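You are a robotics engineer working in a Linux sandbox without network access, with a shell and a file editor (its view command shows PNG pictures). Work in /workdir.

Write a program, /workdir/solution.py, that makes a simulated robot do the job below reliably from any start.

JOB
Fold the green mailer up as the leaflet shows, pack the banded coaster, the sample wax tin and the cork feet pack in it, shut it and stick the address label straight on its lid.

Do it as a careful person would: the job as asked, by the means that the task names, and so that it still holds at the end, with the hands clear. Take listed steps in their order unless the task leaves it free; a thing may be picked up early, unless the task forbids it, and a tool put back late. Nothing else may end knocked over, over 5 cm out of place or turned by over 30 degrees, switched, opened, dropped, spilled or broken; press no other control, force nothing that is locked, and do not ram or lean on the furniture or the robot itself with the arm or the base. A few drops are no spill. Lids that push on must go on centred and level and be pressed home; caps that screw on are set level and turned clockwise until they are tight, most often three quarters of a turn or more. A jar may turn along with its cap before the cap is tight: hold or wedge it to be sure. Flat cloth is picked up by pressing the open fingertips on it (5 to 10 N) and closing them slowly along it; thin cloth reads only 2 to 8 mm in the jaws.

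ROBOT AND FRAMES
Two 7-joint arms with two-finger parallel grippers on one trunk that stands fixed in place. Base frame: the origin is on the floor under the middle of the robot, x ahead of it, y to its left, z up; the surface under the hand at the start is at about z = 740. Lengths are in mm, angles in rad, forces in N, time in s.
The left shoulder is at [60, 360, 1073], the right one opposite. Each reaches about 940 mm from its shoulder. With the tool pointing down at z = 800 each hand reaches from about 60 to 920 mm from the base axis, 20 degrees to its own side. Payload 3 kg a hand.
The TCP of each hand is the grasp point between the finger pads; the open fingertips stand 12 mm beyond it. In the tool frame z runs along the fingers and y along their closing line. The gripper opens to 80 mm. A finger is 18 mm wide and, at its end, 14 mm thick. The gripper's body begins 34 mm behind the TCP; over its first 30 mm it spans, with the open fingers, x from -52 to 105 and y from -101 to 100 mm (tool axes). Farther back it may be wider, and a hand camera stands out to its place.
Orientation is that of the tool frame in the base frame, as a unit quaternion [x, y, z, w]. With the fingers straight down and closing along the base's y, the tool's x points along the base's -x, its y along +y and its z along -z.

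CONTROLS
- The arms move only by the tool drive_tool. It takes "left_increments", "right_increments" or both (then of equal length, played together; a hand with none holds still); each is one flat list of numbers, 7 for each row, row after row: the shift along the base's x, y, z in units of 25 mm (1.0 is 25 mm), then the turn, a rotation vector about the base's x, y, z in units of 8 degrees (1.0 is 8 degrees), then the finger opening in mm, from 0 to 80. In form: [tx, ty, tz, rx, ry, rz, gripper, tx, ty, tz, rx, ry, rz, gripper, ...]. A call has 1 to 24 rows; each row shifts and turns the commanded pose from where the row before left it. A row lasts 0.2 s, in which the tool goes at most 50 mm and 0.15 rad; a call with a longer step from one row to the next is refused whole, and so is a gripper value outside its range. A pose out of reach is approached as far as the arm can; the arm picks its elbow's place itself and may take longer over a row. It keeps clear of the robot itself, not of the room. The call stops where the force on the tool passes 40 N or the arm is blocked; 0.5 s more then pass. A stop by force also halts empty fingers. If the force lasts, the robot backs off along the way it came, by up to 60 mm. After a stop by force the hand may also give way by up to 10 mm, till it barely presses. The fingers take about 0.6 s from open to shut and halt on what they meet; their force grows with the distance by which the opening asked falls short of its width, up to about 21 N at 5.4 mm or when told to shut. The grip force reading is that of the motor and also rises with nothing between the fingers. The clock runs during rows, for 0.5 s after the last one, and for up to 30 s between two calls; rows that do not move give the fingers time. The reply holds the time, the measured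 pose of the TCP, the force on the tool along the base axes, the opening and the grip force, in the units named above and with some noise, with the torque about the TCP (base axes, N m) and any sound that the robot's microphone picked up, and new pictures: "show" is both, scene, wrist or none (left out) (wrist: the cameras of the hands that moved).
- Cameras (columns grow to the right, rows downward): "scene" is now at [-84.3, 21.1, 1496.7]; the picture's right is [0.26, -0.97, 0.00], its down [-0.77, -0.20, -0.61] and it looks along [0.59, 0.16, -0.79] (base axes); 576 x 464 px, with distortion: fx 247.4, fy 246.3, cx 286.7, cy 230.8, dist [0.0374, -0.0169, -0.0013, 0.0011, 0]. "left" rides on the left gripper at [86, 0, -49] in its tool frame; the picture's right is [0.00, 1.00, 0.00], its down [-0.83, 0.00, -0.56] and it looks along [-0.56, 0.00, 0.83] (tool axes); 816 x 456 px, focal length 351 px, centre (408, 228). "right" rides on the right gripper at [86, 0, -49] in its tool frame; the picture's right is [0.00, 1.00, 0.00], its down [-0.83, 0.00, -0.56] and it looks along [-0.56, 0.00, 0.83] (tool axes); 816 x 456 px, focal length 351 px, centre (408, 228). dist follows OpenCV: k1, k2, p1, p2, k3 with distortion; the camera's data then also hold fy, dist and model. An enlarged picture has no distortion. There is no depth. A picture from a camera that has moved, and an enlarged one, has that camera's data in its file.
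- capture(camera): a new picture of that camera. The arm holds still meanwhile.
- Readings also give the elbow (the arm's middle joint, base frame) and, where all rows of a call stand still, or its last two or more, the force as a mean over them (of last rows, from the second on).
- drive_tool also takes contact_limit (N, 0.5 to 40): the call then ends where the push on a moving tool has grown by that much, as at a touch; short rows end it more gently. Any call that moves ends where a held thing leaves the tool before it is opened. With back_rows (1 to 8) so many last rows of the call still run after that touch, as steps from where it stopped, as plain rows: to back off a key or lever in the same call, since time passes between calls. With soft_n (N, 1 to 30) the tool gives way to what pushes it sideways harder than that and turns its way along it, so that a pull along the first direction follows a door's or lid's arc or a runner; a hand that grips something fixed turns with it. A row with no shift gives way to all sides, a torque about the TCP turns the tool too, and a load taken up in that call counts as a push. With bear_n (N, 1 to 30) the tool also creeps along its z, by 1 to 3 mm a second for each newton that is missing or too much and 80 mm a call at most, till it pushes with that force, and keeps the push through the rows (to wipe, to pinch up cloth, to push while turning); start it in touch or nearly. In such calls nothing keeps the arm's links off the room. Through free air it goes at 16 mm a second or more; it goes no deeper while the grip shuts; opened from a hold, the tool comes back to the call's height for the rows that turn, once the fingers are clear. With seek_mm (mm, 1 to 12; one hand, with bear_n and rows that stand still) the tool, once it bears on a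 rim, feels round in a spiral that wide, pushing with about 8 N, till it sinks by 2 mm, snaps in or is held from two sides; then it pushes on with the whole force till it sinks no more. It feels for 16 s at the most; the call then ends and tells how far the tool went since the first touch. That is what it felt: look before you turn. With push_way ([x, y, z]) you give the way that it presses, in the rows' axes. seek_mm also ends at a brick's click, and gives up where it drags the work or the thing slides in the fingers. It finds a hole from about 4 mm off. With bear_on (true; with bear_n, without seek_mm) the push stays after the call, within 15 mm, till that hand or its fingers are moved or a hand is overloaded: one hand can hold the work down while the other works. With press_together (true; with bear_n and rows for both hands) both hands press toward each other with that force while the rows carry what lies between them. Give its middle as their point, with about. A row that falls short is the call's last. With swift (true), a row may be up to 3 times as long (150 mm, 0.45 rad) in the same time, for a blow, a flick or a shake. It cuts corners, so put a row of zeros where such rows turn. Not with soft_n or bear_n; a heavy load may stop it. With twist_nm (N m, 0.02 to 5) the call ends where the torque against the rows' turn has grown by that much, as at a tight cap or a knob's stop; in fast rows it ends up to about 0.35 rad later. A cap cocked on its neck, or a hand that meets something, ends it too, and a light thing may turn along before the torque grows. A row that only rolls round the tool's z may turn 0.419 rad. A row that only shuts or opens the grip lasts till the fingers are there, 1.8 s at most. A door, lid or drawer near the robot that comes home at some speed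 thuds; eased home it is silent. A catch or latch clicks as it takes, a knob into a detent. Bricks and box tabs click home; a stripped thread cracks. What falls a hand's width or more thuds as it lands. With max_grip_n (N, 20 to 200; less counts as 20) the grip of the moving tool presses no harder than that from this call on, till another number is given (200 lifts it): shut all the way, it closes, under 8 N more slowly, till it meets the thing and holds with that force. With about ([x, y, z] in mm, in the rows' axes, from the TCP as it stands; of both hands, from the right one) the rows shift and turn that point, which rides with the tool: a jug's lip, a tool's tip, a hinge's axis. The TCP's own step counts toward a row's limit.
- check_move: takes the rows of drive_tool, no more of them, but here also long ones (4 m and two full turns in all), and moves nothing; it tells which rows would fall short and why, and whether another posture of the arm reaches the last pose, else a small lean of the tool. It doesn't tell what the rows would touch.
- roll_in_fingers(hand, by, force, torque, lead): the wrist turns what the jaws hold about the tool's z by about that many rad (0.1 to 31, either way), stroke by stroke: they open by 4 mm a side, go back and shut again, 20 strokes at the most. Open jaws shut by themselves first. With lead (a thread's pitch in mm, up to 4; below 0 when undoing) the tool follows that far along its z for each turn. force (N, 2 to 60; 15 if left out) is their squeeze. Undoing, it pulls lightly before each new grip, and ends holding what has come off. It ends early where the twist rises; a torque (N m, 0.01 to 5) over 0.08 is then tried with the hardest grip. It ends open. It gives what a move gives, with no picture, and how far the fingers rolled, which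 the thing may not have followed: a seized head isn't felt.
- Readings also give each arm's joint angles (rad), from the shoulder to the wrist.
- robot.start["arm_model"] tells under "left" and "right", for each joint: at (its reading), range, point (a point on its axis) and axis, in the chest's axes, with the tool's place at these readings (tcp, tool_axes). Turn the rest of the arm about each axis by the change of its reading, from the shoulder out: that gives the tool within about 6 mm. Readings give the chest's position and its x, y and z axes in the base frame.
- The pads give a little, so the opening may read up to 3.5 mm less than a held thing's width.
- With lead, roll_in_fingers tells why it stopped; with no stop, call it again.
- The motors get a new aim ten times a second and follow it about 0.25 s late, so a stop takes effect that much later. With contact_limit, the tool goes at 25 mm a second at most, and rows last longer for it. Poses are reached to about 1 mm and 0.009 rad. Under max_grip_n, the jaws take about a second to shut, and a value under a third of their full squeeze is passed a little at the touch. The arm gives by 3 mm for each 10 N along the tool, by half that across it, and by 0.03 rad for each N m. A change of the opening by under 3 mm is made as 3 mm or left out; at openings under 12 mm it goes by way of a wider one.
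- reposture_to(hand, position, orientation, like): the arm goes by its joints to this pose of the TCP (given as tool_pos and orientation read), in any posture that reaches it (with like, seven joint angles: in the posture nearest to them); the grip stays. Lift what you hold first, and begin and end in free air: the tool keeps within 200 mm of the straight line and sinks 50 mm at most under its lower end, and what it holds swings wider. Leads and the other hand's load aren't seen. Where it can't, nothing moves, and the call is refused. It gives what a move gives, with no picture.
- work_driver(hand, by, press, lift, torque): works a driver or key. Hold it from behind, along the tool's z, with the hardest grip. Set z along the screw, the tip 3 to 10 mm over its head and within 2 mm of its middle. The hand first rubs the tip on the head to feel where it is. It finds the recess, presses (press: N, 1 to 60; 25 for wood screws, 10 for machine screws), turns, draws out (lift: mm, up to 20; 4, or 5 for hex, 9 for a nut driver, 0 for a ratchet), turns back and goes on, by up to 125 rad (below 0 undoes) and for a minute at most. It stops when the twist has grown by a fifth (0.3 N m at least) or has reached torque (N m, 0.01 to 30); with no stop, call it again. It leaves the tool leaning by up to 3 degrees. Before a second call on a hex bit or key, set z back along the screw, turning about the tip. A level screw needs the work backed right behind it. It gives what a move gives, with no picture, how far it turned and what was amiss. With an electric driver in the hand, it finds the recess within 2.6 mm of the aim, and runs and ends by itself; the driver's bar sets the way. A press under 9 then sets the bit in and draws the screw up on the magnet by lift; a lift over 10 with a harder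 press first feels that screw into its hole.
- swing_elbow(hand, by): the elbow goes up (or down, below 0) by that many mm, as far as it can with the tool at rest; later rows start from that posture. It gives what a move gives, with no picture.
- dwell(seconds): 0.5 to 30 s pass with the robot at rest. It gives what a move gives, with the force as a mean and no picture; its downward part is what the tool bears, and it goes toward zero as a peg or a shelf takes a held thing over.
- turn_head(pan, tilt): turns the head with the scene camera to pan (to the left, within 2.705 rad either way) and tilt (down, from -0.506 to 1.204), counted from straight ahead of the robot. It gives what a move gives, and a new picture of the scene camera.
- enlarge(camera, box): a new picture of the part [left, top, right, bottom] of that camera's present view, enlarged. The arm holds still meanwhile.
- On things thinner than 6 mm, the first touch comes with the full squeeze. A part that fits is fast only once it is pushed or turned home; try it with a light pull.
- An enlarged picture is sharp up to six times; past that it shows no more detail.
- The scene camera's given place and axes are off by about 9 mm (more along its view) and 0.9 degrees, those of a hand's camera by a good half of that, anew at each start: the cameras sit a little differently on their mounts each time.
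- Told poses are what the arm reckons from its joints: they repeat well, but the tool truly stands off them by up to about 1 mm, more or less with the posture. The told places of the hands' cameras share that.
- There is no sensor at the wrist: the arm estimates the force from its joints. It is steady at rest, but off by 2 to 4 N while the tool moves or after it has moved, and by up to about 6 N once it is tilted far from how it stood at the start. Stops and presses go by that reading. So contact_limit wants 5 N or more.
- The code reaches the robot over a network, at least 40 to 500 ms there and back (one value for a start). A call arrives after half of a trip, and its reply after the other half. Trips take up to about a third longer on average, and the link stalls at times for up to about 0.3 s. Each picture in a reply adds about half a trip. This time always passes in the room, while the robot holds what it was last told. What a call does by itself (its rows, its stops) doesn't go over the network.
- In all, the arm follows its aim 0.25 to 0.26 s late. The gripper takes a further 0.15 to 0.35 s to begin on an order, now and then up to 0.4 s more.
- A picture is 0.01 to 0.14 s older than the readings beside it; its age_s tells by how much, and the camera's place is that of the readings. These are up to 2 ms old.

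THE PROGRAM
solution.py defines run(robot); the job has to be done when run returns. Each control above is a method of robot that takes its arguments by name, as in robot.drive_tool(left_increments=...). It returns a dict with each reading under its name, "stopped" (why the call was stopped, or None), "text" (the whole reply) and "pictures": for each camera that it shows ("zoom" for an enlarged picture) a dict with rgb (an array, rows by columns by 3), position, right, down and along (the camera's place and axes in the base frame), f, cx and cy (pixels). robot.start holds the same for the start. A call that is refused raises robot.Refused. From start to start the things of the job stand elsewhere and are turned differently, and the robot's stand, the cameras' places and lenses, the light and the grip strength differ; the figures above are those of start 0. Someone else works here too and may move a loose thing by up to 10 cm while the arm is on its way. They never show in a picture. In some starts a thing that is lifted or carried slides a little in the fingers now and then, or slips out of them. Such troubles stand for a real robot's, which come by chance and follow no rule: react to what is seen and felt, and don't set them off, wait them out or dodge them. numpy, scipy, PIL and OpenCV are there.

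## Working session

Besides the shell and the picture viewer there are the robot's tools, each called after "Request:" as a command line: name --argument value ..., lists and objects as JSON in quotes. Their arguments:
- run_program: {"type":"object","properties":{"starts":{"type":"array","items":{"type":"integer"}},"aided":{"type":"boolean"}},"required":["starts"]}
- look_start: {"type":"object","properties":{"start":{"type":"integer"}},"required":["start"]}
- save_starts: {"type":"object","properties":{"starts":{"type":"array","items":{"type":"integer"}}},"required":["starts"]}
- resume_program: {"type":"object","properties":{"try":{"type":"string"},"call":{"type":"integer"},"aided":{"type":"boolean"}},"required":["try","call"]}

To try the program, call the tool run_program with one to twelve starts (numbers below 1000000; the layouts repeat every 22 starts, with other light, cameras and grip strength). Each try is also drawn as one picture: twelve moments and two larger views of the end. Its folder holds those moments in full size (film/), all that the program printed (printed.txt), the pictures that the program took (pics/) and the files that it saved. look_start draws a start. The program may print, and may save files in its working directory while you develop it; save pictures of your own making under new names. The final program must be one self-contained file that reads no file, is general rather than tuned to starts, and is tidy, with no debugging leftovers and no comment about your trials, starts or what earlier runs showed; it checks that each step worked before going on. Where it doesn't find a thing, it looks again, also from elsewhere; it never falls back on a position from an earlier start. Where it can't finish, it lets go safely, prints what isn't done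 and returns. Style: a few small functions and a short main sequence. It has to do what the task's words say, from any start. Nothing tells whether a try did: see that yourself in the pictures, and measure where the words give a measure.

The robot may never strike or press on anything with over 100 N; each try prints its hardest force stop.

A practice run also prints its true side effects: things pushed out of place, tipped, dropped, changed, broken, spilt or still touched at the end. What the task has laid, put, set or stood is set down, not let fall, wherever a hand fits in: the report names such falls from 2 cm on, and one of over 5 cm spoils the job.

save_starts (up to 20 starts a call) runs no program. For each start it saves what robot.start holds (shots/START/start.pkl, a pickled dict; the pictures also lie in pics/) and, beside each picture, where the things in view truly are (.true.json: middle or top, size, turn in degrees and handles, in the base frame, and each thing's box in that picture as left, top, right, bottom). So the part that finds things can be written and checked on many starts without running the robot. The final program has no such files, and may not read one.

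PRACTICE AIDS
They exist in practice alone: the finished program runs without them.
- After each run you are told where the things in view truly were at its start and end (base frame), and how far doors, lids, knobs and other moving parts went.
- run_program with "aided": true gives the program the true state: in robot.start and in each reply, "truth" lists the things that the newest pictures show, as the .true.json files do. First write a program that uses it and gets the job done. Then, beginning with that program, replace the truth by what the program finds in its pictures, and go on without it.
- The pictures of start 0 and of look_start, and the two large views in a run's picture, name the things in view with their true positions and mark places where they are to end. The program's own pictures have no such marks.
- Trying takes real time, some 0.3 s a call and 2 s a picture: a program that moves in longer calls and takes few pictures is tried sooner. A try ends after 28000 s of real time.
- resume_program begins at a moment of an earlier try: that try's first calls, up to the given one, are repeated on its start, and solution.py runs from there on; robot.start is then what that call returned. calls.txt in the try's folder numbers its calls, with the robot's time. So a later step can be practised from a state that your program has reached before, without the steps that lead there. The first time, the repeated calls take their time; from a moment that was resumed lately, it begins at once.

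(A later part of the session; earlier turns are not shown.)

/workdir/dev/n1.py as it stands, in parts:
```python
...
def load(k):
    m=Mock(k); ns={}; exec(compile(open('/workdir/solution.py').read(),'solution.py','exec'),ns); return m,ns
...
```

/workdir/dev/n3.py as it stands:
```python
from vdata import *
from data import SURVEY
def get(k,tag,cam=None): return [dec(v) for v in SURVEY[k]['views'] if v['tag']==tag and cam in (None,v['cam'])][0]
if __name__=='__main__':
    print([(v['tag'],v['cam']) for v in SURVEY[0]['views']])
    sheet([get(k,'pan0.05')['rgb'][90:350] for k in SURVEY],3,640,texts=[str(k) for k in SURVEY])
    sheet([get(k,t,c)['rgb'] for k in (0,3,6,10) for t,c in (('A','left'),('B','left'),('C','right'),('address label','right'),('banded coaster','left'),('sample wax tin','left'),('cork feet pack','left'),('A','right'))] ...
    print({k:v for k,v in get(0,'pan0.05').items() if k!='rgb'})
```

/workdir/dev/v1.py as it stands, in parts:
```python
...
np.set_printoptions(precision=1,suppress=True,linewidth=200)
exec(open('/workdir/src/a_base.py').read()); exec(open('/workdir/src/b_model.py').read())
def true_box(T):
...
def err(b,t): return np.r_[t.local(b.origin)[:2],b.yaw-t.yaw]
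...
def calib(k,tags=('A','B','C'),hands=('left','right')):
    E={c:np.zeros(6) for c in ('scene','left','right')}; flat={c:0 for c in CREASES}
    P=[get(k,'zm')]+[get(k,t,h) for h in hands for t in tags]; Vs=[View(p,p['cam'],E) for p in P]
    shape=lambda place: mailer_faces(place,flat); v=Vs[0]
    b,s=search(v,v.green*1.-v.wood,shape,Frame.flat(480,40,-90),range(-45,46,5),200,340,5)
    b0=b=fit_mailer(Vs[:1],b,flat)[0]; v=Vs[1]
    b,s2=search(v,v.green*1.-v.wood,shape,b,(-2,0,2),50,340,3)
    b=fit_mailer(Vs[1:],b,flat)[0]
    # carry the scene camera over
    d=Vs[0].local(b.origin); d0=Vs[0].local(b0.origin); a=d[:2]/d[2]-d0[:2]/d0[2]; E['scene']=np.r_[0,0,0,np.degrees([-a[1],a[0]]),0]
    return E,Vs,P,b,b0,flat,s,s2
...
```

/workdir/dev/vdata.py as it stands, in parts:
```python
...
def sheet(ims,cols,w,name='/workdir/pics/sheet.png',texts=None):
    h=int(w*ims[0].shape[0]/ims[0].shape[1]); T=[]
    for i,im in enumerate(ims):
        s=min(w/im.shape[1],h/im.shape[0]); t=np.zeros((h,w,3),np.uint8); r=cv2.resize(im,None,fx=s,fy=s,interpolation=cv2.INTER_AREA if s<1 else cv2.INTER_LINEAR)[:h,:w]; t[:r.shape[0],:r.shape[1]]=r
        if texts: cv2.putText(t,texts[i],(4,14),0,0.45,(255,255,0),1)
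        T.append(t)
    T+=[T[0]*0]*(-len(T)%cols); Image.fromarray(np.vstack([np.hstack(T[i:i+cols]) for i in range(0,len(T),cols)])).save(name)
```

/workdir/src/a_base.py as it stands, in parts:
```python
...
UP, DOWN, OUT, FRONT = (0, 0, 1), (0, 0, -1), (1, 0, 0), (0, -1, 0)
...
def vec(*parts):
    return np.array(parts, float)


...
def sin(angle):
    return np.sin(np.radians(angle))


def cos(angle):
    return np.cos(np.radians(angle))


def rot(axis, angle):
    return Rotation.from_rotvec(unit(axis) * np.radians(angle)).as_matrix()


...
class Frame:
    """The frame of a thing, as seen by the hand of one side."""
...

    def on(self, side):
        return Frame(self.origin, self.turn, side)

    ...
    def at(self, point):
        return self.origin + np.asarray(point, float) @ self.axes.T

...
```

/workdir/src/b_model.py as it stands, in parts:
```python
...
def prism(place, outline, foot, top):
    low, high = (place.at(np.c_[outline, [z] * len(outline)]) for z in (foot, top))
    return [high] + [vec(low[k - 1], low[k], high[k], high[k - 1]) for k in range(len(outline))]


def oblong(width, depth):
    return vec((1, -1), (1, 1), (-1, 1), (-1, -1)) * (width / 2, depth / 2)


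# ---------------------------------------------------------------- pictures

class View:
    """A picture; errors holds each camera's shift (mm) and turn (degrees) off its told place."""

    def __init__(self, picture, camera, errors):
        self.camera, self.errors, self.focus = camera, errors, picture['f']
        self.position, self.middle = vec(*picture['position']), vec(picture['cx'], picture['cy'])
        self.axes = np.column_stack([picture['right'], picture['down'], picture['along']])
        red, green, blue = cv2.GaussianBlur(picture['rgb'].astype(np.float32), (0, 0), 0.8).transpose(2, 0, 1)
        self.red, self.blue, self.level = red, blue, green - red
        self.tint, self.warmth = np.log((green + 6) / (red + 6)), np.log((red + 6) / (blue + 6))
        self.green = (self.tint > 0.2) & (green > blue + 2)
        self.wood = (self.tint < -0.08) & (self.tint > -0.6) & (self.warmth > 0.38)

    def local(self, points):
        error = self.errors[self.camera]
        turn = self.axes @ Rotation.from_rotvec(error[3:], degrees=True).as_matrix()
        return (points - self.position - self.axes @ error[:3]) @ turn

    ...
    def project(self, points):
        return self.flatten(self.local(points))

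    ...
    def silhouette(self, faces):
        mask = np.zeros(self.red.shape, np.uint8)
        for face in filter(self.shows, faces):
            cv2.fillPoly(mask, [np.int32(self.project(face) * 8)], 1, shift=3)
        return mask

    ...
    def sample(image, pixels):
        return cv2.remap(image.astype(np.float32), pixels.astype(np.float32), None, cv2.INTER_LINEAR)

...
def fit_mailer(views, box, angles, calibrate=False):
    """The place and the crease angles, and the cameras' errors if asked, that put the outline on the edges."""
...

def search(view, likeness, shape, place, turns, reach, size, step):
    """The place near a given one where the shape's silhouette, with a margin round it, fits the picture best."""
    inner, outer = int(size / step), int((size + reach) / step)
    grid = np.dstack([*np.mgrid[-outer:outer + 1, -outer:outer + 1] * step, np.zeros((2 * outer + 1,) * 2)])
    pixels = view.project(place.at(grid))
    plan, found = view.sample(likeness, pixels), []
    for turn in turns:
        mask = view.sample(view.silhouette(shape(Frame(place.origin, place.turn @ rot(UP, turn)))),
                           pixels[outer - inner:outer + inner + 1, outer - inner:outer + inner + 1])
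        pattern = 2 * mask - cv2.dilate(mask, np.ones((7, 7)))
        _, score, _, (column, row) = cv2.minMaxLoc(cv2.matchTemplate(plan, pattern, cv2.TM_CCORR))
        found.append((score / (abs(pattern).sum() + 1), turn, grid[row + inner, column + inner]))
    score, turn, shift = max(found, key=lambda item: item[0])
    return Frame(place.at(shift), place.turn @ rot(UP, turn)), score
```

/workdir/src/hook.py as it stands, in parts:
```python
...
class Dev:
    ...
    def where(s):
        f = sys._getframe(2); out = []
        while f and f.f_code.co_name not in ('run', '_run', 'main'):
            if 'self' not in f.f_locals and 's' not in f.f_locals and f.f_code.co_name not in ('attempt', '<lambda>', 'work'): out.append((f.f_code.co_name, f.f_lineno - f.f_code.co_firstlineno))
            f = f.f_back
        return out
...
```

```bash
cd /workdir; python3 - <<'E'
s=open('src/b_model.py').read()
a=s.index("        red, green, blue = cv2.GaussianBlur"); b=s.index("    def local(self, points):")
s=s[:a]+'''        rgb = cv2.GaussianBlur(picture['rgb'].astype(np.float32), (0, 0), 0.8) + 6
        table = (rgb[..., 0] > 1.05 * rgb[..., 1]) & (rgb[..., 0] > 1.4 * rgb[..., 2])
        if table.mean() > 0.05:
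            rgb *= WOOD / np.median(rgb[table], axis=0)
        red, green, blue = rgb.transpose(2, 0, 1)
        tint, warmth = np.log(green / red), np.log(red / blue)
        self.level, self.light = green - red, red + blue
        self.green = (tint > 0.2) & (green > blue + 2)
        self.wood = (abs(tint + 0.25) < 0.17) & (warmth > 0.36)
        self.red = (tint < -0.62) & (red > 70)
        self.dark = (warmth < 0.3) & (red < 85) & ~self.green
        self.white = (blue > 125) & ~self.green

'''+s[b:]
s=s.replace('class View:','WOOD = vec(156, 126, 88)\n\n\nclass View:').replace("# ---------------------------------------------------------------- pictures\n","# ---------------------------------------------------------------- pictures\n")
s=s.replace("self.red.shape","self.level.shape")
a=s.index("def search(")
s=s[:a]+'''def search(view, likeness, outline, place, turns, reach, size, step):
    """The place near a given one where a thing's outline, with a margin round it, suits the picture best."""
    inner, outer = int(size / step), int((size + reach) / step)
    grid = np.dstack([*np.mgrid[-outer:outer + 1, -outer:outer + 1] * step, np.zeros((2 * outer + 1,) * 2)])
    pixels, found = view.project(place.at(grid)), []
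    plan, middle = view.sample(likeness, pixels), slice(outer - inner, outer + inner + 1)
    for turn in turns:
        mask = view.sample(outline(place.moved((0, 0, 0), turn)), pixels[middle, middle])
        margin = cv2.dilate(mask, np.ones((7, 7))) - mask
        pattern = mask / (mask.sum() + 1) - margin / (margin.sum() + 1)
        _, score, _, (column, row) = cv2.minMaxLoc(cv2.matchTemplate(plan, pattern, cv2.TM_CCORR))
        found.append((score / 2, turn, grid[row + inner, column + inner]))
    score, turn, shift = max(found, key=lambda item: item[0])
    return place.moved(shift, turn), score


def spot(view, name, place, reach, swing):
    """Where a loose thing is in a picture, and how sure that is (up to 1)."""
    disc = [(20 * cos(angle), 20 * sin(angle)) for angle in range(0, 360, 20)]
    width = int(60 * view.focus / view.local(place.origin)[2]) + 1
    shade = np.clip(6 * (0.92 - view.light / cv2.blur(view.light, (width, width))), -1, 1)
    likeness, size, shape, cover = {
        'coaster': (1.0 * view.dark - view.wood, 66, (oblong(60, 80), -8, 8), (oblong(12, 95), 8, 91)),
        'tin': (np.where(view.green | view.dark | view.red, np.minimum(shade, 0), shade), 32, (disc, 0, 0), None),
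        'cork': (1.0 * view.red - view.wood, 56, (oblong(36, 70), -8, 8), None),
        'label': (2.0 * view.white - 1, 82, (oblong(76, 114), 0, 0), None)}[name]

    def outline(at):
        return view.silhouette(prism(at, *shape)) > (view.silhouette(prism(at, *cover)) if cover else 0)

    for step, notch in ((2, 10), (2, 4), (1, 1.5), (0.7, 0.5)):
        turns = notch * np.arange(-(swing // notch), swing // notch + 1)
        place, score = search(view, likeness, outline, place, turns, reach, size, step)
        reach, swing = 8 * step, min(swing, 1.2 * notch)
    return place, score


'''
open('src/b_model.py','w').write(s)
s=open('src/a_base.py').read()
s=s.replace('''    def on(self, side):
''','''    def moved(self, shift, turn=0):
        return Frame(self.at(shift), self.turn @ rot(UP, turn), self.side)

    def on(self, side):
''')
open('src/a_base.py','w').write(s)
s=open('dev/v1.py').read()
s=s.replace("v.wood,shape,","v.wood,lambda at:v.silhouette(shape(at)),")
open('dev/v1.py','w').write(s)
E
cd dev; python3 v1.py 99 | cut -c1-90; cat > v6.py <<'E'
from v1 import *
TH=dict(coaster=('coaster stand','banded coaster',8,45),tin=('sample wax tin',)*2+(16,0),cork=('cork feet pack',)*2+(8,90),label=('address label',)*2+(75,45))
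for k in SURVEY:
    E,Vs,P,b,b0,flat,s,s2=calib(k); fit_mailer(Vs,b,flat,True); T=SURVEY[k]['things']; out=[]; t0=time.time()
    for n,(tn,tag,h,sw) in TH.items():
        t=T[tn]; F=Frame.flat(*t['centre'][:2],t['yaw']+90*(n=='cork'))
        def e(pl): d=err(pl,F); d[2]=0 if n=='tin' else (d[2]+90)%180-90; return '%4.1f %4.1f %4.1f'%tuple(d)
        p=get(k,'zr' if n=='label' else 'zl'); pl,s=spot(View(p,'scene',E),n,Frame.flat(540,-300 if n=='label' else 330,-90).moved((0,0,h)),380,sw)
        p=get(k,tag); pl2,s2=spot(View(p,p['cam'],E),n,pl.moved((30,-40,0)),130,sw)
        out.append('%s %.2f/%s %.2f'%(e(pl),s,e(pl2),s2))
    print('%2d'%k,' | '.join(out),'%.1f'%(time.time()-t0))
E
python3 v6.py
```

```text
0 0.90 0.59 [ 5.  20.8 -0.4] [-2.8  2.1 -0.1] [-0.5  0.6  0.2] [275, 207, 243, 129, 202, 2
1 0.92 0.74 [-15.1  -7.9  -0.1] [-0.9 -1.5  0.3] [-0.5 -1.1 -0. ] [278, 196, 226, 124, 200
2 0.84 0.56 [-15.7  11.6  -0.1] [ 2.9 -1.7  0.6] [-0.1 -0.4 -0.1] [275, 204, 225, 100, 209
3 0.90 0.56 [-5.5  5.1 -1. ] [-0.2  1.4 -0. ] [-0.5  0.1  0.1] [265, 203, 220, 124, 200, 2
4 0.86 0.56 [17.2 13.  -0.5] [ 2.6 -0.6 -0.3] [-0.3  0.5 -0.3] [279, 209, 226, 125, 206, 2
5 0.90 0.75 [-10.5   0.4   0.4] [-0.7  1.6 -0.9] [ 0.1 -0.2 -0.2] [276, 211, 238, 126, 206
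6 0.91 0.70 [ -5.4 -18.1  -0.7] [ 0.3 -4.  -0.4] [-0.3 -0.6 -0.2] [279, 202, 222, 120, 205
7 0.83 0.73 [ 8.2 -3.   0.3] [-0.4  1.7 -0.5] [-0.1 -0.3 -0.3] [264, 185, 201, 120, 202, 1
8 0.92 0.63 [ 0.9  7.9 -0.7] [-3.3  2.5 -0.4] [ 0.8  0.2 -0.1] [276, 212, 240, 132, 212, 2
9 0.85 0.70 [ 14.6 -13.5   0.5] [-3.7  2.  -0.6] [-0.6  0.4 -0.1] [243, 198, 173, 82, 203,
10 0.89 0.71 [-14.3  -7.3   0.4] [-1.8 -4.1 -0. ] [-0.   0.4  0.1] [272, 205, 229, 124, 21
11 0.86 0.69 [29.5 -6.7 -0.9] [-0.4  0.6 -0.3] [ 0.  -0.8 -0.3] [246, 192, 173, 94, 215, 1
 0  0.7  4.3 -0.5 0.71/ 1.7  2.3 -0.5 0.70 | -1.1  1.0  0.0 0.63/-0.8  1.1  0.0 0.63 | -0.4  1.4  0.0 0.68/ 0.6  2.1  0.0 0.79 | -1.3  3.0  0.0 0.83/-2.3  2.0  0.5 0.75 1.1
 1 -0.3  2.3 -0.5 0.68/-1.0  0.6  1.5 0.75 | 130.0 17.0  0.0 0.40/327.3 -141.2  0.0 0.00 | -0.3  0.3 -1.0 0.75/ 0.7 -0.7  0.0 0.80 | -2.0 -0.7 -0.5 0.79/-1.0 -0.7  0.0 0.73 1.0
 2 -1.3  1.6  0.0 0.63/ 1.0  0.9 -1.0 0.82 | -0.4  2.3  0.0 0.62/ 0.4 -0.3  0.0 0.61 | -1.1 -1.6  1.0 0.73/-0.8  0.5  1.0 0.84 | -0.9 -0.5  0.5 0.81/-1.9  0.5 -1.0 0.68 0.9
 3 -4.0  0.7 -3.5 0.61/ 0.0  1.5 -1.5 0.79 |  0.3  1.3  0.0 0.66/98.1 -88.7  0.0 0.50 |  0.2  1.1  0.5 0.74/ 0.2  2.1  0.0 0.82 | -2.0  0.5  2.0 0.73/-1.0 -0.1  0.0 0.78 0.9
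 4  1.3  8.7 -1.0 0.66/ 1.2  3.6  0.0 0.70 |  4.8  0.1  0.0 0.63/-68.0 -77.1  0.0 0.24 |  0.0 -3.0 -0.5 0.76/ 1.0 -1.7  0.0 0.75 | -0.4 -1.4  0.0 0.80/-1.4  1.6 -0.5 0.81 1.0
 5 -0.2  8.3  1.0 0.57/36.9  2.7  2.5 0.63 | -1.1 -2.8  0.0 0.58/32.7 -73.9  0.0 0.26 |  2.0 -1.3 -0.5 0.75/ 0.7 -0.3  0.5 0.78 |  0.1 -0.2  0.0 0.69/-1.9  0.8  0.5 0.78 1.1
 6  0.5  3.6 -2.0 0.63/-1.6  1.6  1.0 0.78 |  0.8 -1.5  0.0 0.54/127.8 -23.1  0.0 0.36 |  1.0 -1.7 -1.0 0.77/ 1.7 -0.4  0.0 0.78 | -0.1 -0.1 -0.5 0.84/-0.0  0.9  0.0 0.75 1.0
 7  0.5  4.5 -1.0 0.60/37.2 -0.1  1.5 0.66 | -2.8  1.5  0.0 0.65/-0.0 -0.0  0.0 0.63 | -1.8 -3.3 -0.5 0.76/ 0.9 -1.3  0.0 0.81 | -0.5 -0.2  0.0 0.73/-0.5  0.8 -0.5 0.83 1.0
 8 -0.3  2.9 -2.0 0.62/ 1.0  1.6 -2.5 0.77 | -1.1  2.8  0.0 0.60/-25.6 -112.8  0.0 0.40 | -2.9  2.5  0.0 0.74/-1.9  0.5  0.0 0.80 |  0.1  0.2 -0.5 0.72/ 0.1  1.2  1.0 0.66 1.0
 9 -0.9  0.0  2.5 0.64/36.1  2.7  4.5 0.60 |  2.0  0.3  0.0 0.63/ 0.0  1.3  0.0 0.65 | -0.6  1.3 -1.0 0.77/ 0.1 -0.7  0.0 0.77 | -0.6  1.2  1.0 0.73/-0.6  1.2  0.0 0.82 0.9
10  0.2  3.3  0.0 0.62/-0.5  1.3  0.5 0.77 | -1.3 -0.4  0.0 0.60/ 0.8 -0.8  0.0 0.60 |  1.1 -0.2  1.0 0.75/ 0.1 -0.2  0.5 0.81 |  0.2  1.0  0.5 0.79/ 0.2  0.7  1.0 0.77 0.9
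11  0.8  5.3  1.0 0.65/-0.1  0.9  1.5 0.80 | -1.0 -2.0  0.0 0.62/100.5 65.2  0.0 0.32 | -0.9 -2.1 -1.0 0.73/-0.9 -0.1  1.0 0.76 |  1.4 -1.5 -0.5 0.72/ 1.1 -1.5  0.0 0.79 1.0
```

```bash
cd /workdir; python3 - <<'E'
s=open('src/b_model.py').read()
a=s.index("def spot(")
s=s[:a]+'''def spot(view, name, place, reach, swing):
    """Where a loose thing is in a picture, and how sure that is (up to 1)."""
    circle = vec(*[(cos(angle), sin(angle)) for angle in range(0, 360, 15)])
    likeness, size, shape, cover = {
        'coaster': (1.0 * view.dark - 0.7 * view.wood + 0.3 * view.dark, 66, (oblong(60, 80), -8, 8), (oblong(12, 95), 8, 91)),
        'tin': (view.gleam, 32, (22 * circle, 0, 0), (19.5 * circle, 0, 0)),
        'cork': (1.0 * view.red - view.wood, 56, (oblong(36, 70), -8, 8), None),
        'label': (2.0 * view.white - 1, 82, (oblong(76, 114), 0, 0), None)}[name]

    def outline(at):
        hidden = view.silhouette(prism(at, *cover)) if cover and (name == 'tin' or reach < 25) else 0
        return view.silhouette(prism(at, *shape)) > hidden

    for step, notch in ((2, 10), (2, 5), (1.5, 3), (1, 1.5), (0.7, 0.5)):
        turns = notch * np.arange(-(swing // notch), swing // notch + 1)
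        place, score = search(view, likeness, outline, place, turns, reach, size, step if swing else min(step, 1.2))
        reach, swing = 8 * step, min(swing, 2 * notch)
    return place, score


'''
s=s.replace("        self.level, self.light = green - red, red + blue\n","        self.level = green - red\n        self.gleam = np.clip(3 * np.log(blue / cv2.medianBlur(np.uint8(blue.clip(1, 255)), 21)), -1, 1)\n")
open('src/b_model.py','w').write(s)
E
cd dev; python3 v6.py
```

```text
 0 -0.0  2.8  1.0 0.72/-1.1  1.6  1.0 0.74 | -0.9  0.7  0.0 0.16/-0.2  1.0  0.0 0.46 | -0.4  0.4 -1.5 0.68/ 0.6  2.1  0.0 0.79 | -0.8  2.5  0.0 0.84/-2.1  2.5  1.0 0.73 1.5
 1 -0.6  2.6  0.0 0.70/-0.7  1.8  2.0 0.76 |  0.3  0.9  0.0 0.29/ 1.5 -0.4  0.0 0.44 |  0.3  0.2  1.0 0.76/ 0.3 -0.1 -0.5 0.80 | -2.0 -0.7 -0.5 0.78/-1.2 -0.4  0.0 0.72 1.3
 2 -1.9  3.9 -2.5 0.65/ 0.7  1.4 -1.5 0.83 |  0.1  1.6  0.0 0.16/ 0.4  0.1  0.0 0.46 | -1.1 -1.5  1.0 0.73/-0.6  0.5  0.0 0.84 | -0.7  0.6  0.5 0.79/-1.9 -0.1  1.0 0.73 1.3
 3 -57.5 -265.8 22.5 0.41/-153.7 -472.5 -55.5 0.00 |  1.0  0.5  0.0 0.29/-0.7  0.9  0.0 0.43 |  0.2  1.1  0.5 0.74/ 0.2  2.1  0.0 0.82 | -2.0  0.5  0.0 0.77/-1.0 -0.2  0.0 0.77 1.3
 4  1.8  9.0 -1.0 0.66/-0.7  2.3  1.5 0.72 |  3.9  0.3  0.0 0.23/ 1.2  0.8  0.0 0.44 | -0.2 -3.0 -0.5 0.76/ 1.0 -1.7  0.0 0.75 | -0.4 -1.4  0.0 0.80/-1.2  1.4 -0.5 0.77 1.3
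 5 -0.6  6.4 -2.0 0.58/-0.2  2.1 -0.5 0.82 | -1.1 -1.6  0.0 0.21/-0.1 -0.3  0.0 0.43 |  1.3 -1.3  1.0 0.76/ 0.3 -0.1  1.0 0.78 | -0.3 -0.7  0.0 0.71/-1.6  0.6  0.0 0.79 1.3
 6  0.2  2.9 -0.5 0.64/-1.7  1.8  1.5 0.79 | -0.7 -0.7  0.0 0.33/ 0.2  0.2  0.0 0.43 |  1.0 -1.7 -1.0 0.77/ 1.7 -0.4  0.0 0.78 | -0.4  0.4 -1.0 0.84/-0.4  0.7 -1.0 0.73 1.3
 7 -0.3  4.6 -2.0 0.61/-1.0  1.4  0.0 0.83 | -2.2  2.3  0.0 0.23/-0.4  0.3  0.0 0.44 | -1.7 -3.1 -0.5 0.76/ 0.3 -1.1 -0.5 0.82 | -0.5 -0.2  0.0 0.73/-0.5  0.8 -0.5 0.83 1.2
 8 -0.8  4.7 -3.0 0.63/ 1.0  1.6 -2.0 0.79 | -0.4  2.6  0.0 0.20/-0.1 -0.0  0.0 0.43 | -2.9  1.8  1.5 0.74/-1.4  0.4  0.5 0.80 |  0.1  0.4  1.0 0.74/ 0.1  1.2  0.5 0.67 1.1
 9 -0.3  3.1 -1.0 0.64/ 0.4  0.9 -0.5 0.77 |  2.0  0.4  0.0 0.19/ 0.4  1.6  0.0 0.45 | -0.6  1.3 -1.0 0.77/ 0.1 -0.7  0.0 0.77 | -0.5  1.4 -0.5 0.73/-1.2  0.7  0.0 0.79 1.1
10  0.7  4.4 -2.5 0.62/ 0.3  2.1  0.5 0.79 | -0.6 -0.9  0.0 0.17/ 1.0 -0.7  0.0 0.44 |  0.9 -0.0  1.5 0.74/ 0.1 -0.0  0.0 0.82 | -0.3  1.0  0.5 0.79/-0.3  0.0 -0.5 0.76 0.9
11  0.8  5.1  1.0 0.66/-0.1  0.7  2.0 0.81 | -1.2 -1.6  0.0 0.17/ 0.6  0.3  0.0 0.43 | -0.9 -2.2 -1.0 0.73/-0.9 -0.2  1.0 0.76 |  1.3 -1.7 -0.5 0.78/ 0.3 -1.4  0.0 0.78 0.8
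```

```bash
cd /workdir; python3 - <<'E'
s=open('src/b_model.py').read()
s=s.replace("pattern = mask / (mask.sum() + 1) - margin / (margin.sum() + 1)","pattern = mask / (mask.sum() + 1) - 2 * margin / (margin.sum() + 1)").replace("score / 2","score")
s=s.replace("1.0 * view.dark - 0.7 * view.wood + 0.3 * view.dark","view.dark").replace("1.0 * view.red - view.wood","view.red").replace("2.0 * view.white - 1","view.white")
s=s.replace("np.clip(3 * np.log(blue / cv2.medianBlur(np.uint8(blue.clip(1, 255)), 21)), -1, 1)","np.clip(2 * np.log(blue / cv2.medianBlur(np.uint8(blue.clip(1, 255)), 41)), -0.4, 0.6)")
open('src/b_model.py','w').write(s)
s=open('dev/v1.py').read()
s=s.replace("v.green*1.-v.wood","v.green")
open('dev/v1.py','w').write(s)
s=open('dev/v6.py').read()
s=s.replace("        p=get(k,tag);","""        v=View(p,'scene',E); q=dict(p,rgb=p['rgb'].copy()); m=cv2.dilate(v.silhouette(prism(F,oblong(*dict(tin=(46,46),cork=(40,74),coaster=(64,100),label=(80,120))[n]),0,dict(label=76,coaster=100).get(n,17))),np.ones((9,9)))>0; q['rgb'][m]=np.median(p['rgb'][v.wood],0)
        s0=spot(View(q,'scene',E),n,Frame.flat(540,-300 if n=='label' else 330,-90).moved((0,0,h)),380,sw)[1]
        p=get(k,tag);""").replace("'%s %.2f/%s %.2f'%(e(pl),s,","'%s %.2f(%.2f)/%s %.2f'%(e(pl),s,s0,")
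open('dev/v6.py','w').write(s)
E
cd dev; python3 v1.py 99 | cut -c1-70; python3 v6.py
```

```text
0 0.93 0.53 [ 5.  20.8 -0.4] [-2.8  2.1 -0.1] [-0.5  0.6  0.2] [273, 2
1 0.92 0.79 [-15.1  -7.9  -0.1] [-0.9 -1.5  0.3] [-0.5 -1.1 -0. ] [277
2 0.81 0.39 [-15.7  11.6  -0.1] [ 3.  -2.   0.6] [-0.1 -0.4 -0.1] [275
3 0.92 0.50 [-5.5  5.1 -1. ] [-0.2  1.4 -0. ] [-0.5  0.1  0.1] [268, 2
4 0.83 0.49 [17.2 13.  -0.5] [ 2.5 -0.5 -0.3] [-0.3  0.5 -0.3] [280, 2
5 0.88 0.83 [-10.5   0.4   0.4] [-0.7  1.6 -0.9] [ 0.1 -0.2 -0.2] [276
6 0.92 0.64 [ -5.4 -18.1  -0.7] [-1.7 -4.  -0.4] [-0.3 -0.6 -0.2] [279
7 0.81 0.84 [ 8.2 -3.1  0.3] [-0.4  1.7 -0.5] [-0.1 -0.3 -0.3] [264, 1
8 0.94 0.60 [ 0.9  7.9 -0.7] [-3.3  2.5 -0.4] [ 0.8  0.2 -0.1] [275, 2
9 0.92 0.64 [ 14.6 -13.5   0.5] [-3.7  2.  -0.6] [-0.6  0.4 -0.1] [242
10 0.88 0.68 [-14.3  -7.3   0.4] [-1.8 -4.1 -0. ] [-0.   0.4  0.1] [27
11 0.91 0.72 [29.5 -6.7 -0.9] [-1.5  0.9 -0.5] [ 0.  -0.8 -0.3] [245, 
 0 -0.5  3.6  1.0 0.75(0.29)/-0.1  2.0  0.5 0.84 | -5.7 -11.2  0.0 0.30(0.25)/-0.5  1.1  0.0 0.72 | -0.4  0.5 -1.5 0.66(0.00)/-0.1  1.8  0.5 0.74 | -1.3  2.5  0.0 0.70(0.36)/-2.5  2.5  0.0 0.57 1.9
 1 -1.0  3.0  0.0 0.73(0.07)/-0.3  2.0  1.5 0.80 |  0.2  0.2  0.0 0.28(0.26)/ 1.1 -0.6  0.0 0.60 | -0.1  0.1  0.5 0.69(0.00)/ 0.9 -0.6  0.0 0.74 | -1.7 -0.8 -0.5 0.52(0.17)/-1.2 -0.3 -1.0 0.49 2.0
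 2 -1.9  5.6 -4.0 0.66(0.29)/ 1.1  1.6 -0.5 0.84 |  7.8 -5.5  0.0 0.27(0.34)/ 0.7  0.1  0.0 0.77 | -1.1 -2.2  1.0 0.66(0.00)/-0.8  0.5  0.5 0.79 | -0.7  0.6  0.5 0.62(0.37)/-1.9  0.3 -1.0 0.43 1.7
 3 -56.6 -266.7 22.5 0.18(0.16)/-152.8 -473.3 -55.5 0.00 |  1.0  0.5  0.0 0.43(0.34)/-0.7  0.9  0.0 0.64 |  0.6 -0.3  0.0 0.68(0.22)/-0.1  1.7 -0.5 0.77 | -2.0  0.5  0.0 0.57(0.47)/-1.0 -0.2  0.0 0.55 2.0
 4  1.7  6.9  0.0 0.71(0.16)/-0.3  2.4  0.5 0.80 |  3.1 -0.3  0.0 0.31(0.25)/ 1.3  1.3  0.0 0.64 |  0.2 -2.3  0.0 0.69(0.00)/ 0.5 -1.3  0.0 0.73 | -0.4 -1.4  0.0 0.62(0.21)/-1.2  1.4 -0.5 0.56 2.2
 5 -0.5  7.2 -0.5 0.61(0.02)/-0.3  2.3 -0.5 0.84 | -1.2 -1.7  0.0 0.30(0.33)/ 0.1 -0.6  0.0 0.54 |  1.5 -1.0  1.0 0.69(0.04)/ 0.5 -0.7  1.0 0.73 | -0.3 -0.7  0.0 0.42(0.47)/-1.6  0.6  0.0 0.60 1.9
 6  0.4  3.7 -1.0 0.69(0.28)/-1.5  0.9  0.5 0.80 | -0.0 -0.4  0.0 0.41(0.26)/ 0.2  0.2  0.0 0.53 |  0.3 -0.6 -1.0 0.72(0.00)/ 1.1 -0.1  0.0 0.73 | -0.4  0.4 -1.0 0.71(0.21)/ 0.3  0.7  0.5 0.45 2.0
 7 -0.3  4.8 -0.5 0.64(0.43)/-1.0  2.0  0.0 0.85 |  8.0  9.5  0.0 0.27(0.28)/-0.4 -0.1  0.0 0.73 | -1.7 -3.0 -0.5 0.70(0.00)/ 1.0 -1.0  0.0 0.77 | -0.5 -0.2  0.0 0.47(0.17)/-0.5  1.1 -0.5 0.71 2.2
 8 -1.0  5.0 -0.5 0.66(-0.05)/ 1.0  2.2 -2.5 0.79 | -0.4  2.6  0.0 0.26(0.32)/ 0.5  0.3  0.0 0.63 | -2.9  1.8  1.5 0.69(0.04)/-1.2  0.9  0.5 0.75 |  0.1 -0.0  1.0 0.49(0.15)/ 0.1  1.3  0.5 0.32 2.0
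 9 -0.0  2.6  0.5 0.66(-0.17)/-0.8  0.0  0.5 0.80 |  1.1 -0.3  0.0 0.25(0.31)/-0.0  1.6  0.0 0.71 | -1.0  1.4  0.0 0.72(0.00)/-0.5 -0.6  0.0 0.73 | -0.4  1.0  0.0 0.51(0.17)/-1.1  1.0 -0.5 0.64 1.9
10 -112.5 -290.0 -2.5 0.26(0.26)/-287.0 -436.6 -80.5 0.00 |  4.2  8.0  0.0 0.27(0.34)/ 0.6 -0.8  0.0 0.75 |  0.3 -0.2  1.0 0.68(0.33)/-0.2  0.4 -0.5 0.78 | -0.3  1.0  0.5 0.61(0.42)/-0.3  0.0 -0.5 0.55 2.1
11  1.8 -0.1  0.0 0.70(0.25)/-0.2  0.9  1.0 0.83 | 385.2 -115.8  0.0 0.37(0.37)/625.2 14.2  0.0 0.00 | -1.1 -0.9  0.0 0.64(0.16)/-1.1  0.3  0.0 0.72 |  1.3 -1.7 -1.0 0.53(0.19)/ 0.8 -1.4  0.5 0.61 2.0
```

```bash
cd /workdir; python3 - <<'E'
s=open('src/b_model.py').read()
a=s.index("def search(")
s=s[:a]+'''def search(view, image, drawing, place, turns, reach, size, step):
    """The place near a given one where a thing's drawing matches the image best, both seen from above."""
    inner, outer = int(size / step), int((size + reach) / step)
    grid = np.dstack([*np.mgrid[-outer:outer + 1, -outer:outer + 1] * step, np.zeros((2 * outer + 1,) * 2)])
    pixels, found = view.project(place.at(grid)), []
    plan, middle = view.sample(image, pixels), slice(outer - inner, outer + inner + 1)
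    for turn in turns:
        pattern = view.sample(drawing(place.moved((0, 0, 0), turn)), pixels[middle, middle])
        _, score, _, (column, row) = cv2.minMaxLoc(cv2.matchTemplate(plan, pattern, cv2.TM_CCOEFF_NORMED))
        found.append((score * pattern.any(), turn, grid[row + inner, column + inner]))
    score, turn, shift = max(found, key=lambda item: item[0])
    return place.moved(shift, turn), score


def spot(view, name, place, reach, swing):
    """Where a loose thing is in a picture, and how well it matches (up to 1)."""
    circle = vec(*[(cos(angle), sin(angle)) for angle in range(0, 360, 15)])
    image, size, layers = {
        'coaster': (view.dark, 60, [(1, oblong(60, 80), -8, 8), (0, oblong(12, 95), 8, 91)]),
        'tin': (view.gleam, 29, [(0.6, 22.3 * circle, 0, 0), (-0.5, 19.7 * circle, 0, 0), (-0.25, 9 * circle, 0, 0)]),
        'cork': (view.red, 50, [(1, oblong(36, 70), -8, 8)]),
        'label': (view.white, 74, [(1, oblong(76, 114), 0, 0)])}[name]

    def drawing(at):
        canvas = np.zeros(image.shape)
        for shade, *shape in layers:
            canvas[view.silhouette(prism(at, *shape)) > 0] = shade
        return canvas

    for step, notch in ((1.5, 10), (1.5, 5), (1.5, 3), (1, 1.5), (0.7, 0.5)):
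        turns = notch * np.arange(-(swing // notch), swing // notch + 1)
        place, score = search(view, image, drawing, place, turns, reach, size, step)
        reach, swing = max(8 * step, min(45, reach / 3)), min(swing, 2.5 * notch)
    return place, score


'''
s=s.replace("np.clip(2 * np.log(blue / cv2.medianBlur(np.uint8(blue.clip(1, 255)), 41)), -0.4, 0.6)","np.log(blue / WOOD[2])")
open('src/b_model.py','w').write(s)
E
cd dev; python3 v1.py 99 | cut -c1-70; python3 v6.py
```

```text
0 0.97 0.95 [ 5.  20.8 -0.4] [-2.8  2.1 -0.1] [-0.5  0.6  0.2] [273, 2
1 0.96 0.96 [-15.1  -7.9  -0.1] [-0.9 -1.5  0.3] [-0.5 -1.1 -0. ] [277
2 0.96 0.94 [-15.7  11.6  -0.1] [ 3.1 -2.9  0.6] [-0.1 -0.4 -0.1] [273
3 0.95 0.97 [-5.5  5.1 -1. ] [-0.2  1.4 -0. ] [-0.5  0.1  0.1] [268, 2
4 0.97 0.97 [17.2 13.  -0.5] [ 2.5 -0.5 -0.3] [-0.3  0.5 -0.3] [280, 2
5 0.92 0.98 [-10.5   0.4   0.4] [-0.7  1.6 -0.9] [ 0.1 -0.2 -0.2] [276
6 0.95 0.95 [ -5.4 -18.1  -0.7] [ 0.3 -4.  -0.4] [-0.3 -0.6 -0.2] [280
7 0.95 0.94 [ 8.2 -3.1  0.3] [-0.4  1.7 -0.5] [-0.1 -0.3 -0.3] [266, 1
8 0.97 0.97 [ 0.9  7.9 -0.7] [-3.3  2.5 -0.4] [ 0.8  0.2 -0.1] [276, 2
9 0.96 0.95 [ 14.6 -13.5   0.5] [-3.7  2.  -0.6] [-0.6  0.4 -0.1] [244
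10 0.95 0.98 [-14.3  -7.3   0.4] [-1.8 -4.1 -0. ] [-0.   0.4  0.1] [27
11 0.98 0.91 [29.5 -6.7 -0.9] [-1.5  0.9 -0.5] [ 0.  -0.8 -0.3] [245, 
 0  0.9  4.6 -1.5 0.87(0.73)/ 0.9  3.1 -0.5 0.89 | -0.4  0.9  0.0 0.76(0.49)/ 0.1  1.1  0.0 0.62 | -0.0  1.0 -0.5 0.82(0.00)/-0.0  1.5  0.0 0.84 | -1.5  3.0  0.0 0.98(0.86)/-2.0  2.0  0.5 0.97 2.7
 1 -0.8  1.5  0.5 0.82(0.59)/-0.8  2.0  2.0 0.91 | 130.4 18.9  0.0 0.56(0.56)/361.3 -179.2  0.0 0.00 |  0.6  0.4 -1.0 0.83(0.00)/ 0.6 -0.6 -1.0 0.84 | -1.3 -0.2  0.0 0.96(0.57)/-1.3 -0.7  0.0 0.94 3.1
 2 -3.3  6.1 -10.0 0.80(0.56)/ 0.9  1.4  0.0 0.90 | -0.6  2.1  0.0 0.76(0.33)/ 0.2  0.4  0.0 0.66 | -1.6 -0.9  1.0 0.82(0.00)/-0.9  0.2  0.5 0.88 | -0.6  0.4  0.0 0.99(0.87)/-2.1 -0.1 -0.5 0.96 3.2
 3 -2.6  4.1 -1.0 0.78(0.60)/-0.4  2.1 -2.0 0.87 |  0.6  1.4  0.0 0.68(0.56)/-1.2  1.1  0.0 0.52 |  0.4 -0.5 -3.0 0.82(0.43)/-0.2  1.5 -2.0 0.85 | -0.7  0.9 -0.5 0.95(0.57)/-0.8 -0.1 -0.5 0.93 3.6
 4  2.2 10.2 -2.0 0.84(0.56)/ 0.1  3.3  2.0 0.90 |  4.7  0.8  0.0 0.73(0.46)/ 1.0  0.8  0.0 0.64 | -0.7 -2.5  1.5 0.82(0.00)/ 0.8 -1.5  0.5 0.85 |  0.1 -0.7 -0.5 0.96(0.57)/-1.3  1.3  0.0 0.92 3.3
 5  0.5  7.0 -2.5 0.78(0.58)/39.5 -1.0 -1.0 0.62 | -0.9 -2.9  0.0 0.70(0.54)/ 0.2 -0.7  0.0 0.53 |  1.5 -1.4  2.0 0.82(0.18)/-0.0 -0.5  0.5 0.83 | -0.0 -0.3  0.0 0.99(0.57)/-2.2  1.4 -0.5 0.97 3.3
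 6  0.0  4.4 -1.5 0.83(0.40)/-1.4  2.2  1.5 0.91 | 58.0 138.4  0.0 0.55(0.55)/98.4 439.9  0.0 0.00 |  0.7 -1.7 -0.5 0.85(0.00)/ 1.2 -0.2 -0.5 0.84 |  0.2  0.5 -0.5 0.97(0.58)/-0.5  0.3  0.0 0.93 3.2
 7 -0.0  5.9 -2.5 0.79(0.54)/-1.6  2.1  0.5 0.93 | -3.2  2.0  0.0 0.74(0.48)/-0.7  0.1  0.0 0.63 | -1.6 -2.8  2.5 0.82(0.00)/ 0.2 -1.5  0.5 0.87 | -0.9 -0.6 -0.5 0.99(0.57)/-0.6  1.4 -1.0 0.95 3.1
 8 -1.1  3.2  1.5 0.81(0.63)/37.0  4.4  9.5 0.70 | -1.3  3.2  0.0 0.71(0.52)/-0.4  0.9  0.0 0.60 | -2.6  2.3 -5.0 0.82(0.18)/-1.4  1.0 -1.0 0.85 | -0.3  0.6  1.0 0.99(0.56)/ 0.4  1.8  0.5 0.97 3.0
 9 -0.4  2.9  1.5 0.80(0.59)/38.0  2.4  5.5 0.71 |  2.0  0.5  0.0 0.71(0.54)/ 0.7  1.7  0.0 0.66 | -0.5  1.8  3.5 0.85(0.03)/-0.3 -0.7  1.0 0.84 | -0.4  0.8 -1.0 0.94(0.57)/-0.7  0.6  0.0 0.93 3.2
10  1.2  4.2 -3.0 0.81(0.61)/ 0.4  2.6  0.5 0.92 | -1.5 -0.6  0.0 0.73(0.57)/ 0.8 -1.1  0.0 0.68 |  0.1 -1.5  0.0 0.83(0.56)/ 0.1  0.0 -0.5 0.87 | -0.3  1.1  0.5 0.99(0.83)/-0.3  0.8  0.0 0.97 3.4
11  1.1  5.2  1.0 0.85(0.61)/-0.3  0.7  2.0 0.92 | -2.1 -2.5  0.0 0.71(0.55)/ 0.4 -0.4  0.0 0.63 | -1.4 -2.5  6.5 0.79(0.42)/-1.4 -0.5  0.0 0.84 |  0.6 -1.4 -1.0 0.99(0.57)/ 0.6 -0.9 -0.5 0.96 3.2
```

```bash
cd /workdir/dev; cat > v7.py <<'E'
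from v1 import *
circle = vec(*[(cos(angle), sin(angle)) for angle in range(0, 360, 15)])
D={}
for k in SURVEY:
    E,Vs,P,b,b0,flat,s,s2=calib(k); fit_mailer(Vs,b,flat,True); pickle.dump(E,open('/tmp/E%d.pkl'%k,'wb')); t=SURVEY[k]['things']['sample wax tin']; F=Frame.flat(*t['centre'][:2],0)
    for tag in ('zl','sample wax tin'):
        p=get(k,tag); v=View(p,p['cam'],E); pl=F.moved((0,0,16)); g=np.dstack([*np.mgrid[-300:301,-300:301]*1.5,np.zeros((601,601))]); px=v.project(pl.at(g))
        rgb=cv2.GaussianBlur(p['rgb'].astype(np.float32),(0,0),.8)+6; rgb*=WOOD/np.median(rgb[v.wood],0); D[k,tag]=cv2.remap(rgb,px.astype(np.float32),None,1,borderMode=cv2.BORDER_REPLICATE),v.sample(v.wood,px)
pickle.dump(D,open('/tmp/tin.pkl','wb'))
sheet([np.uint8(D[k,t][0][270:331,270:331].clip(0,255)) for t in ('zl','sample wax tin') for k in SURVEY],12,150)
E
python3 v7.py; cat > v8.py <<'E'
import pickle,numpy as np,cv2
D=pickle.load(open('/tmp/tin.pkl','rb')); r=np.hypot(*np.mgrid[-20:21,-20:21]*1.5)
def T(ring,disc,mid,r0=19.5,r1=22.5): return cv2.GaussianBlur(np.where(r<10,mid,np.where(r<r0,disc,np.where(r<r1,ring,0))).astype(np.float32),(0,0),.6)
R=lambda x:np.log(x[...,0]); B=lambda x:np.log(x[...,2]); hp=lambda a,s:a-cv2.GaussianBlur(a,(0,0),s)
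V={'blue':(lambda x:B(x),T(.6,-.5,-.25)),'blue hp3':(lambda x:hp(B(x),3),hp(T(.6,-.5,-.5),3)),'blue hp2':(lambda x:hp(B(x),2),hp(T(1,-.5,-.5),2)),'blue hp5':(lambda x:hp(B(x),5),hp(T(.6,-.5,-.5),5)),
   'blue hp3 clip':(lambda x:hp(B(x),3).clip(-.15,.15),hp(T(.6,-.5,-.5),3)),'blue hp3 clip r':(lambda x:hp(B(x),3).clip(-.15,.15),hp(T(.6,-.5,-.5,20,23),3)),'blue hp4 clip':(lambda x:hp(B(x),4).clip(-.2,.2),T(1,-.5,0)),'sum':(lambda x:np.log(x.sum(2)),T(.2,-.5,-.3))}
for n,(f,t) in V.items():
  for tag in ('zl','sample wax tin'):
    a=[];b=[]
    for k in range(12):
        m=cv2.matchTemplate(f(D[k,tag][0]).astype(np.float32),t,cv2.TM_CCOEFF_NORMED); a.append(m[275:286,275:286].max()); m[260:301,260:301]=0; b.append(m.max())
    print('%16s %s true min %.2f mean %.2f false max %.2f  least gap %.2f'%(n,tag[:2],min(a),np.mean(a),max(b),min(np.subtract(a,b))))
E
python3 v8.py
```

```text
            blue zl true min 0.66 mean 0.72 false max 0.59  least gap 0.14
            blue sa true min 0.53 mean 0.62 false max 0.55  least gap -0.02
        blue hp3 zl true min 0.60 mean 0.66 false max 0.32  least gap 0.30
        blue hp3 sa true min 0.69 mean 0.75 false max 0.33  least gap 0.38
        blue hp2 zl true min 0.52 mean 0.60 false max 0.32  least gap 0.21
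        blue hp2 sa true min 0.69 mean 0.77 false max 0.31  least gap 0.41
        blue hp5 zl true min 0.64 mean 0.68 false max 0.39  least gap 0.27
        blue hp5 sa true min 0.67 mean 0.71 false max 0.48  least gap 0.28
   blue hp3 clip zl true min 0.62 mean 0.66 false max 0.41  least gap 0.26
   blue hp3 clip sa true min 0.61 mean 0.67 false max 0.32  least gap 0.34
 blue hp3 clip r zl true min 0.60 mean 0.64 false max 0.36  least gap 0.30
 blue hp3 clip r sa true min 0.51 mean 0.55 false max 0.31  least gap 0.21
   blue hp4 clip zl true min 0.69 mean 0.71 false max 0.48  least gap 0.25
   blue hp4 clip sa true min 0.60 mean 0.66 false max 0.43  least gap 0.20
             sum zl true min 0.63 mean 0.73 false max 0.71  least gap 0.02
             sum sa true min 0.45 mean 0.56 false max 0.70  least gap -0.25
```

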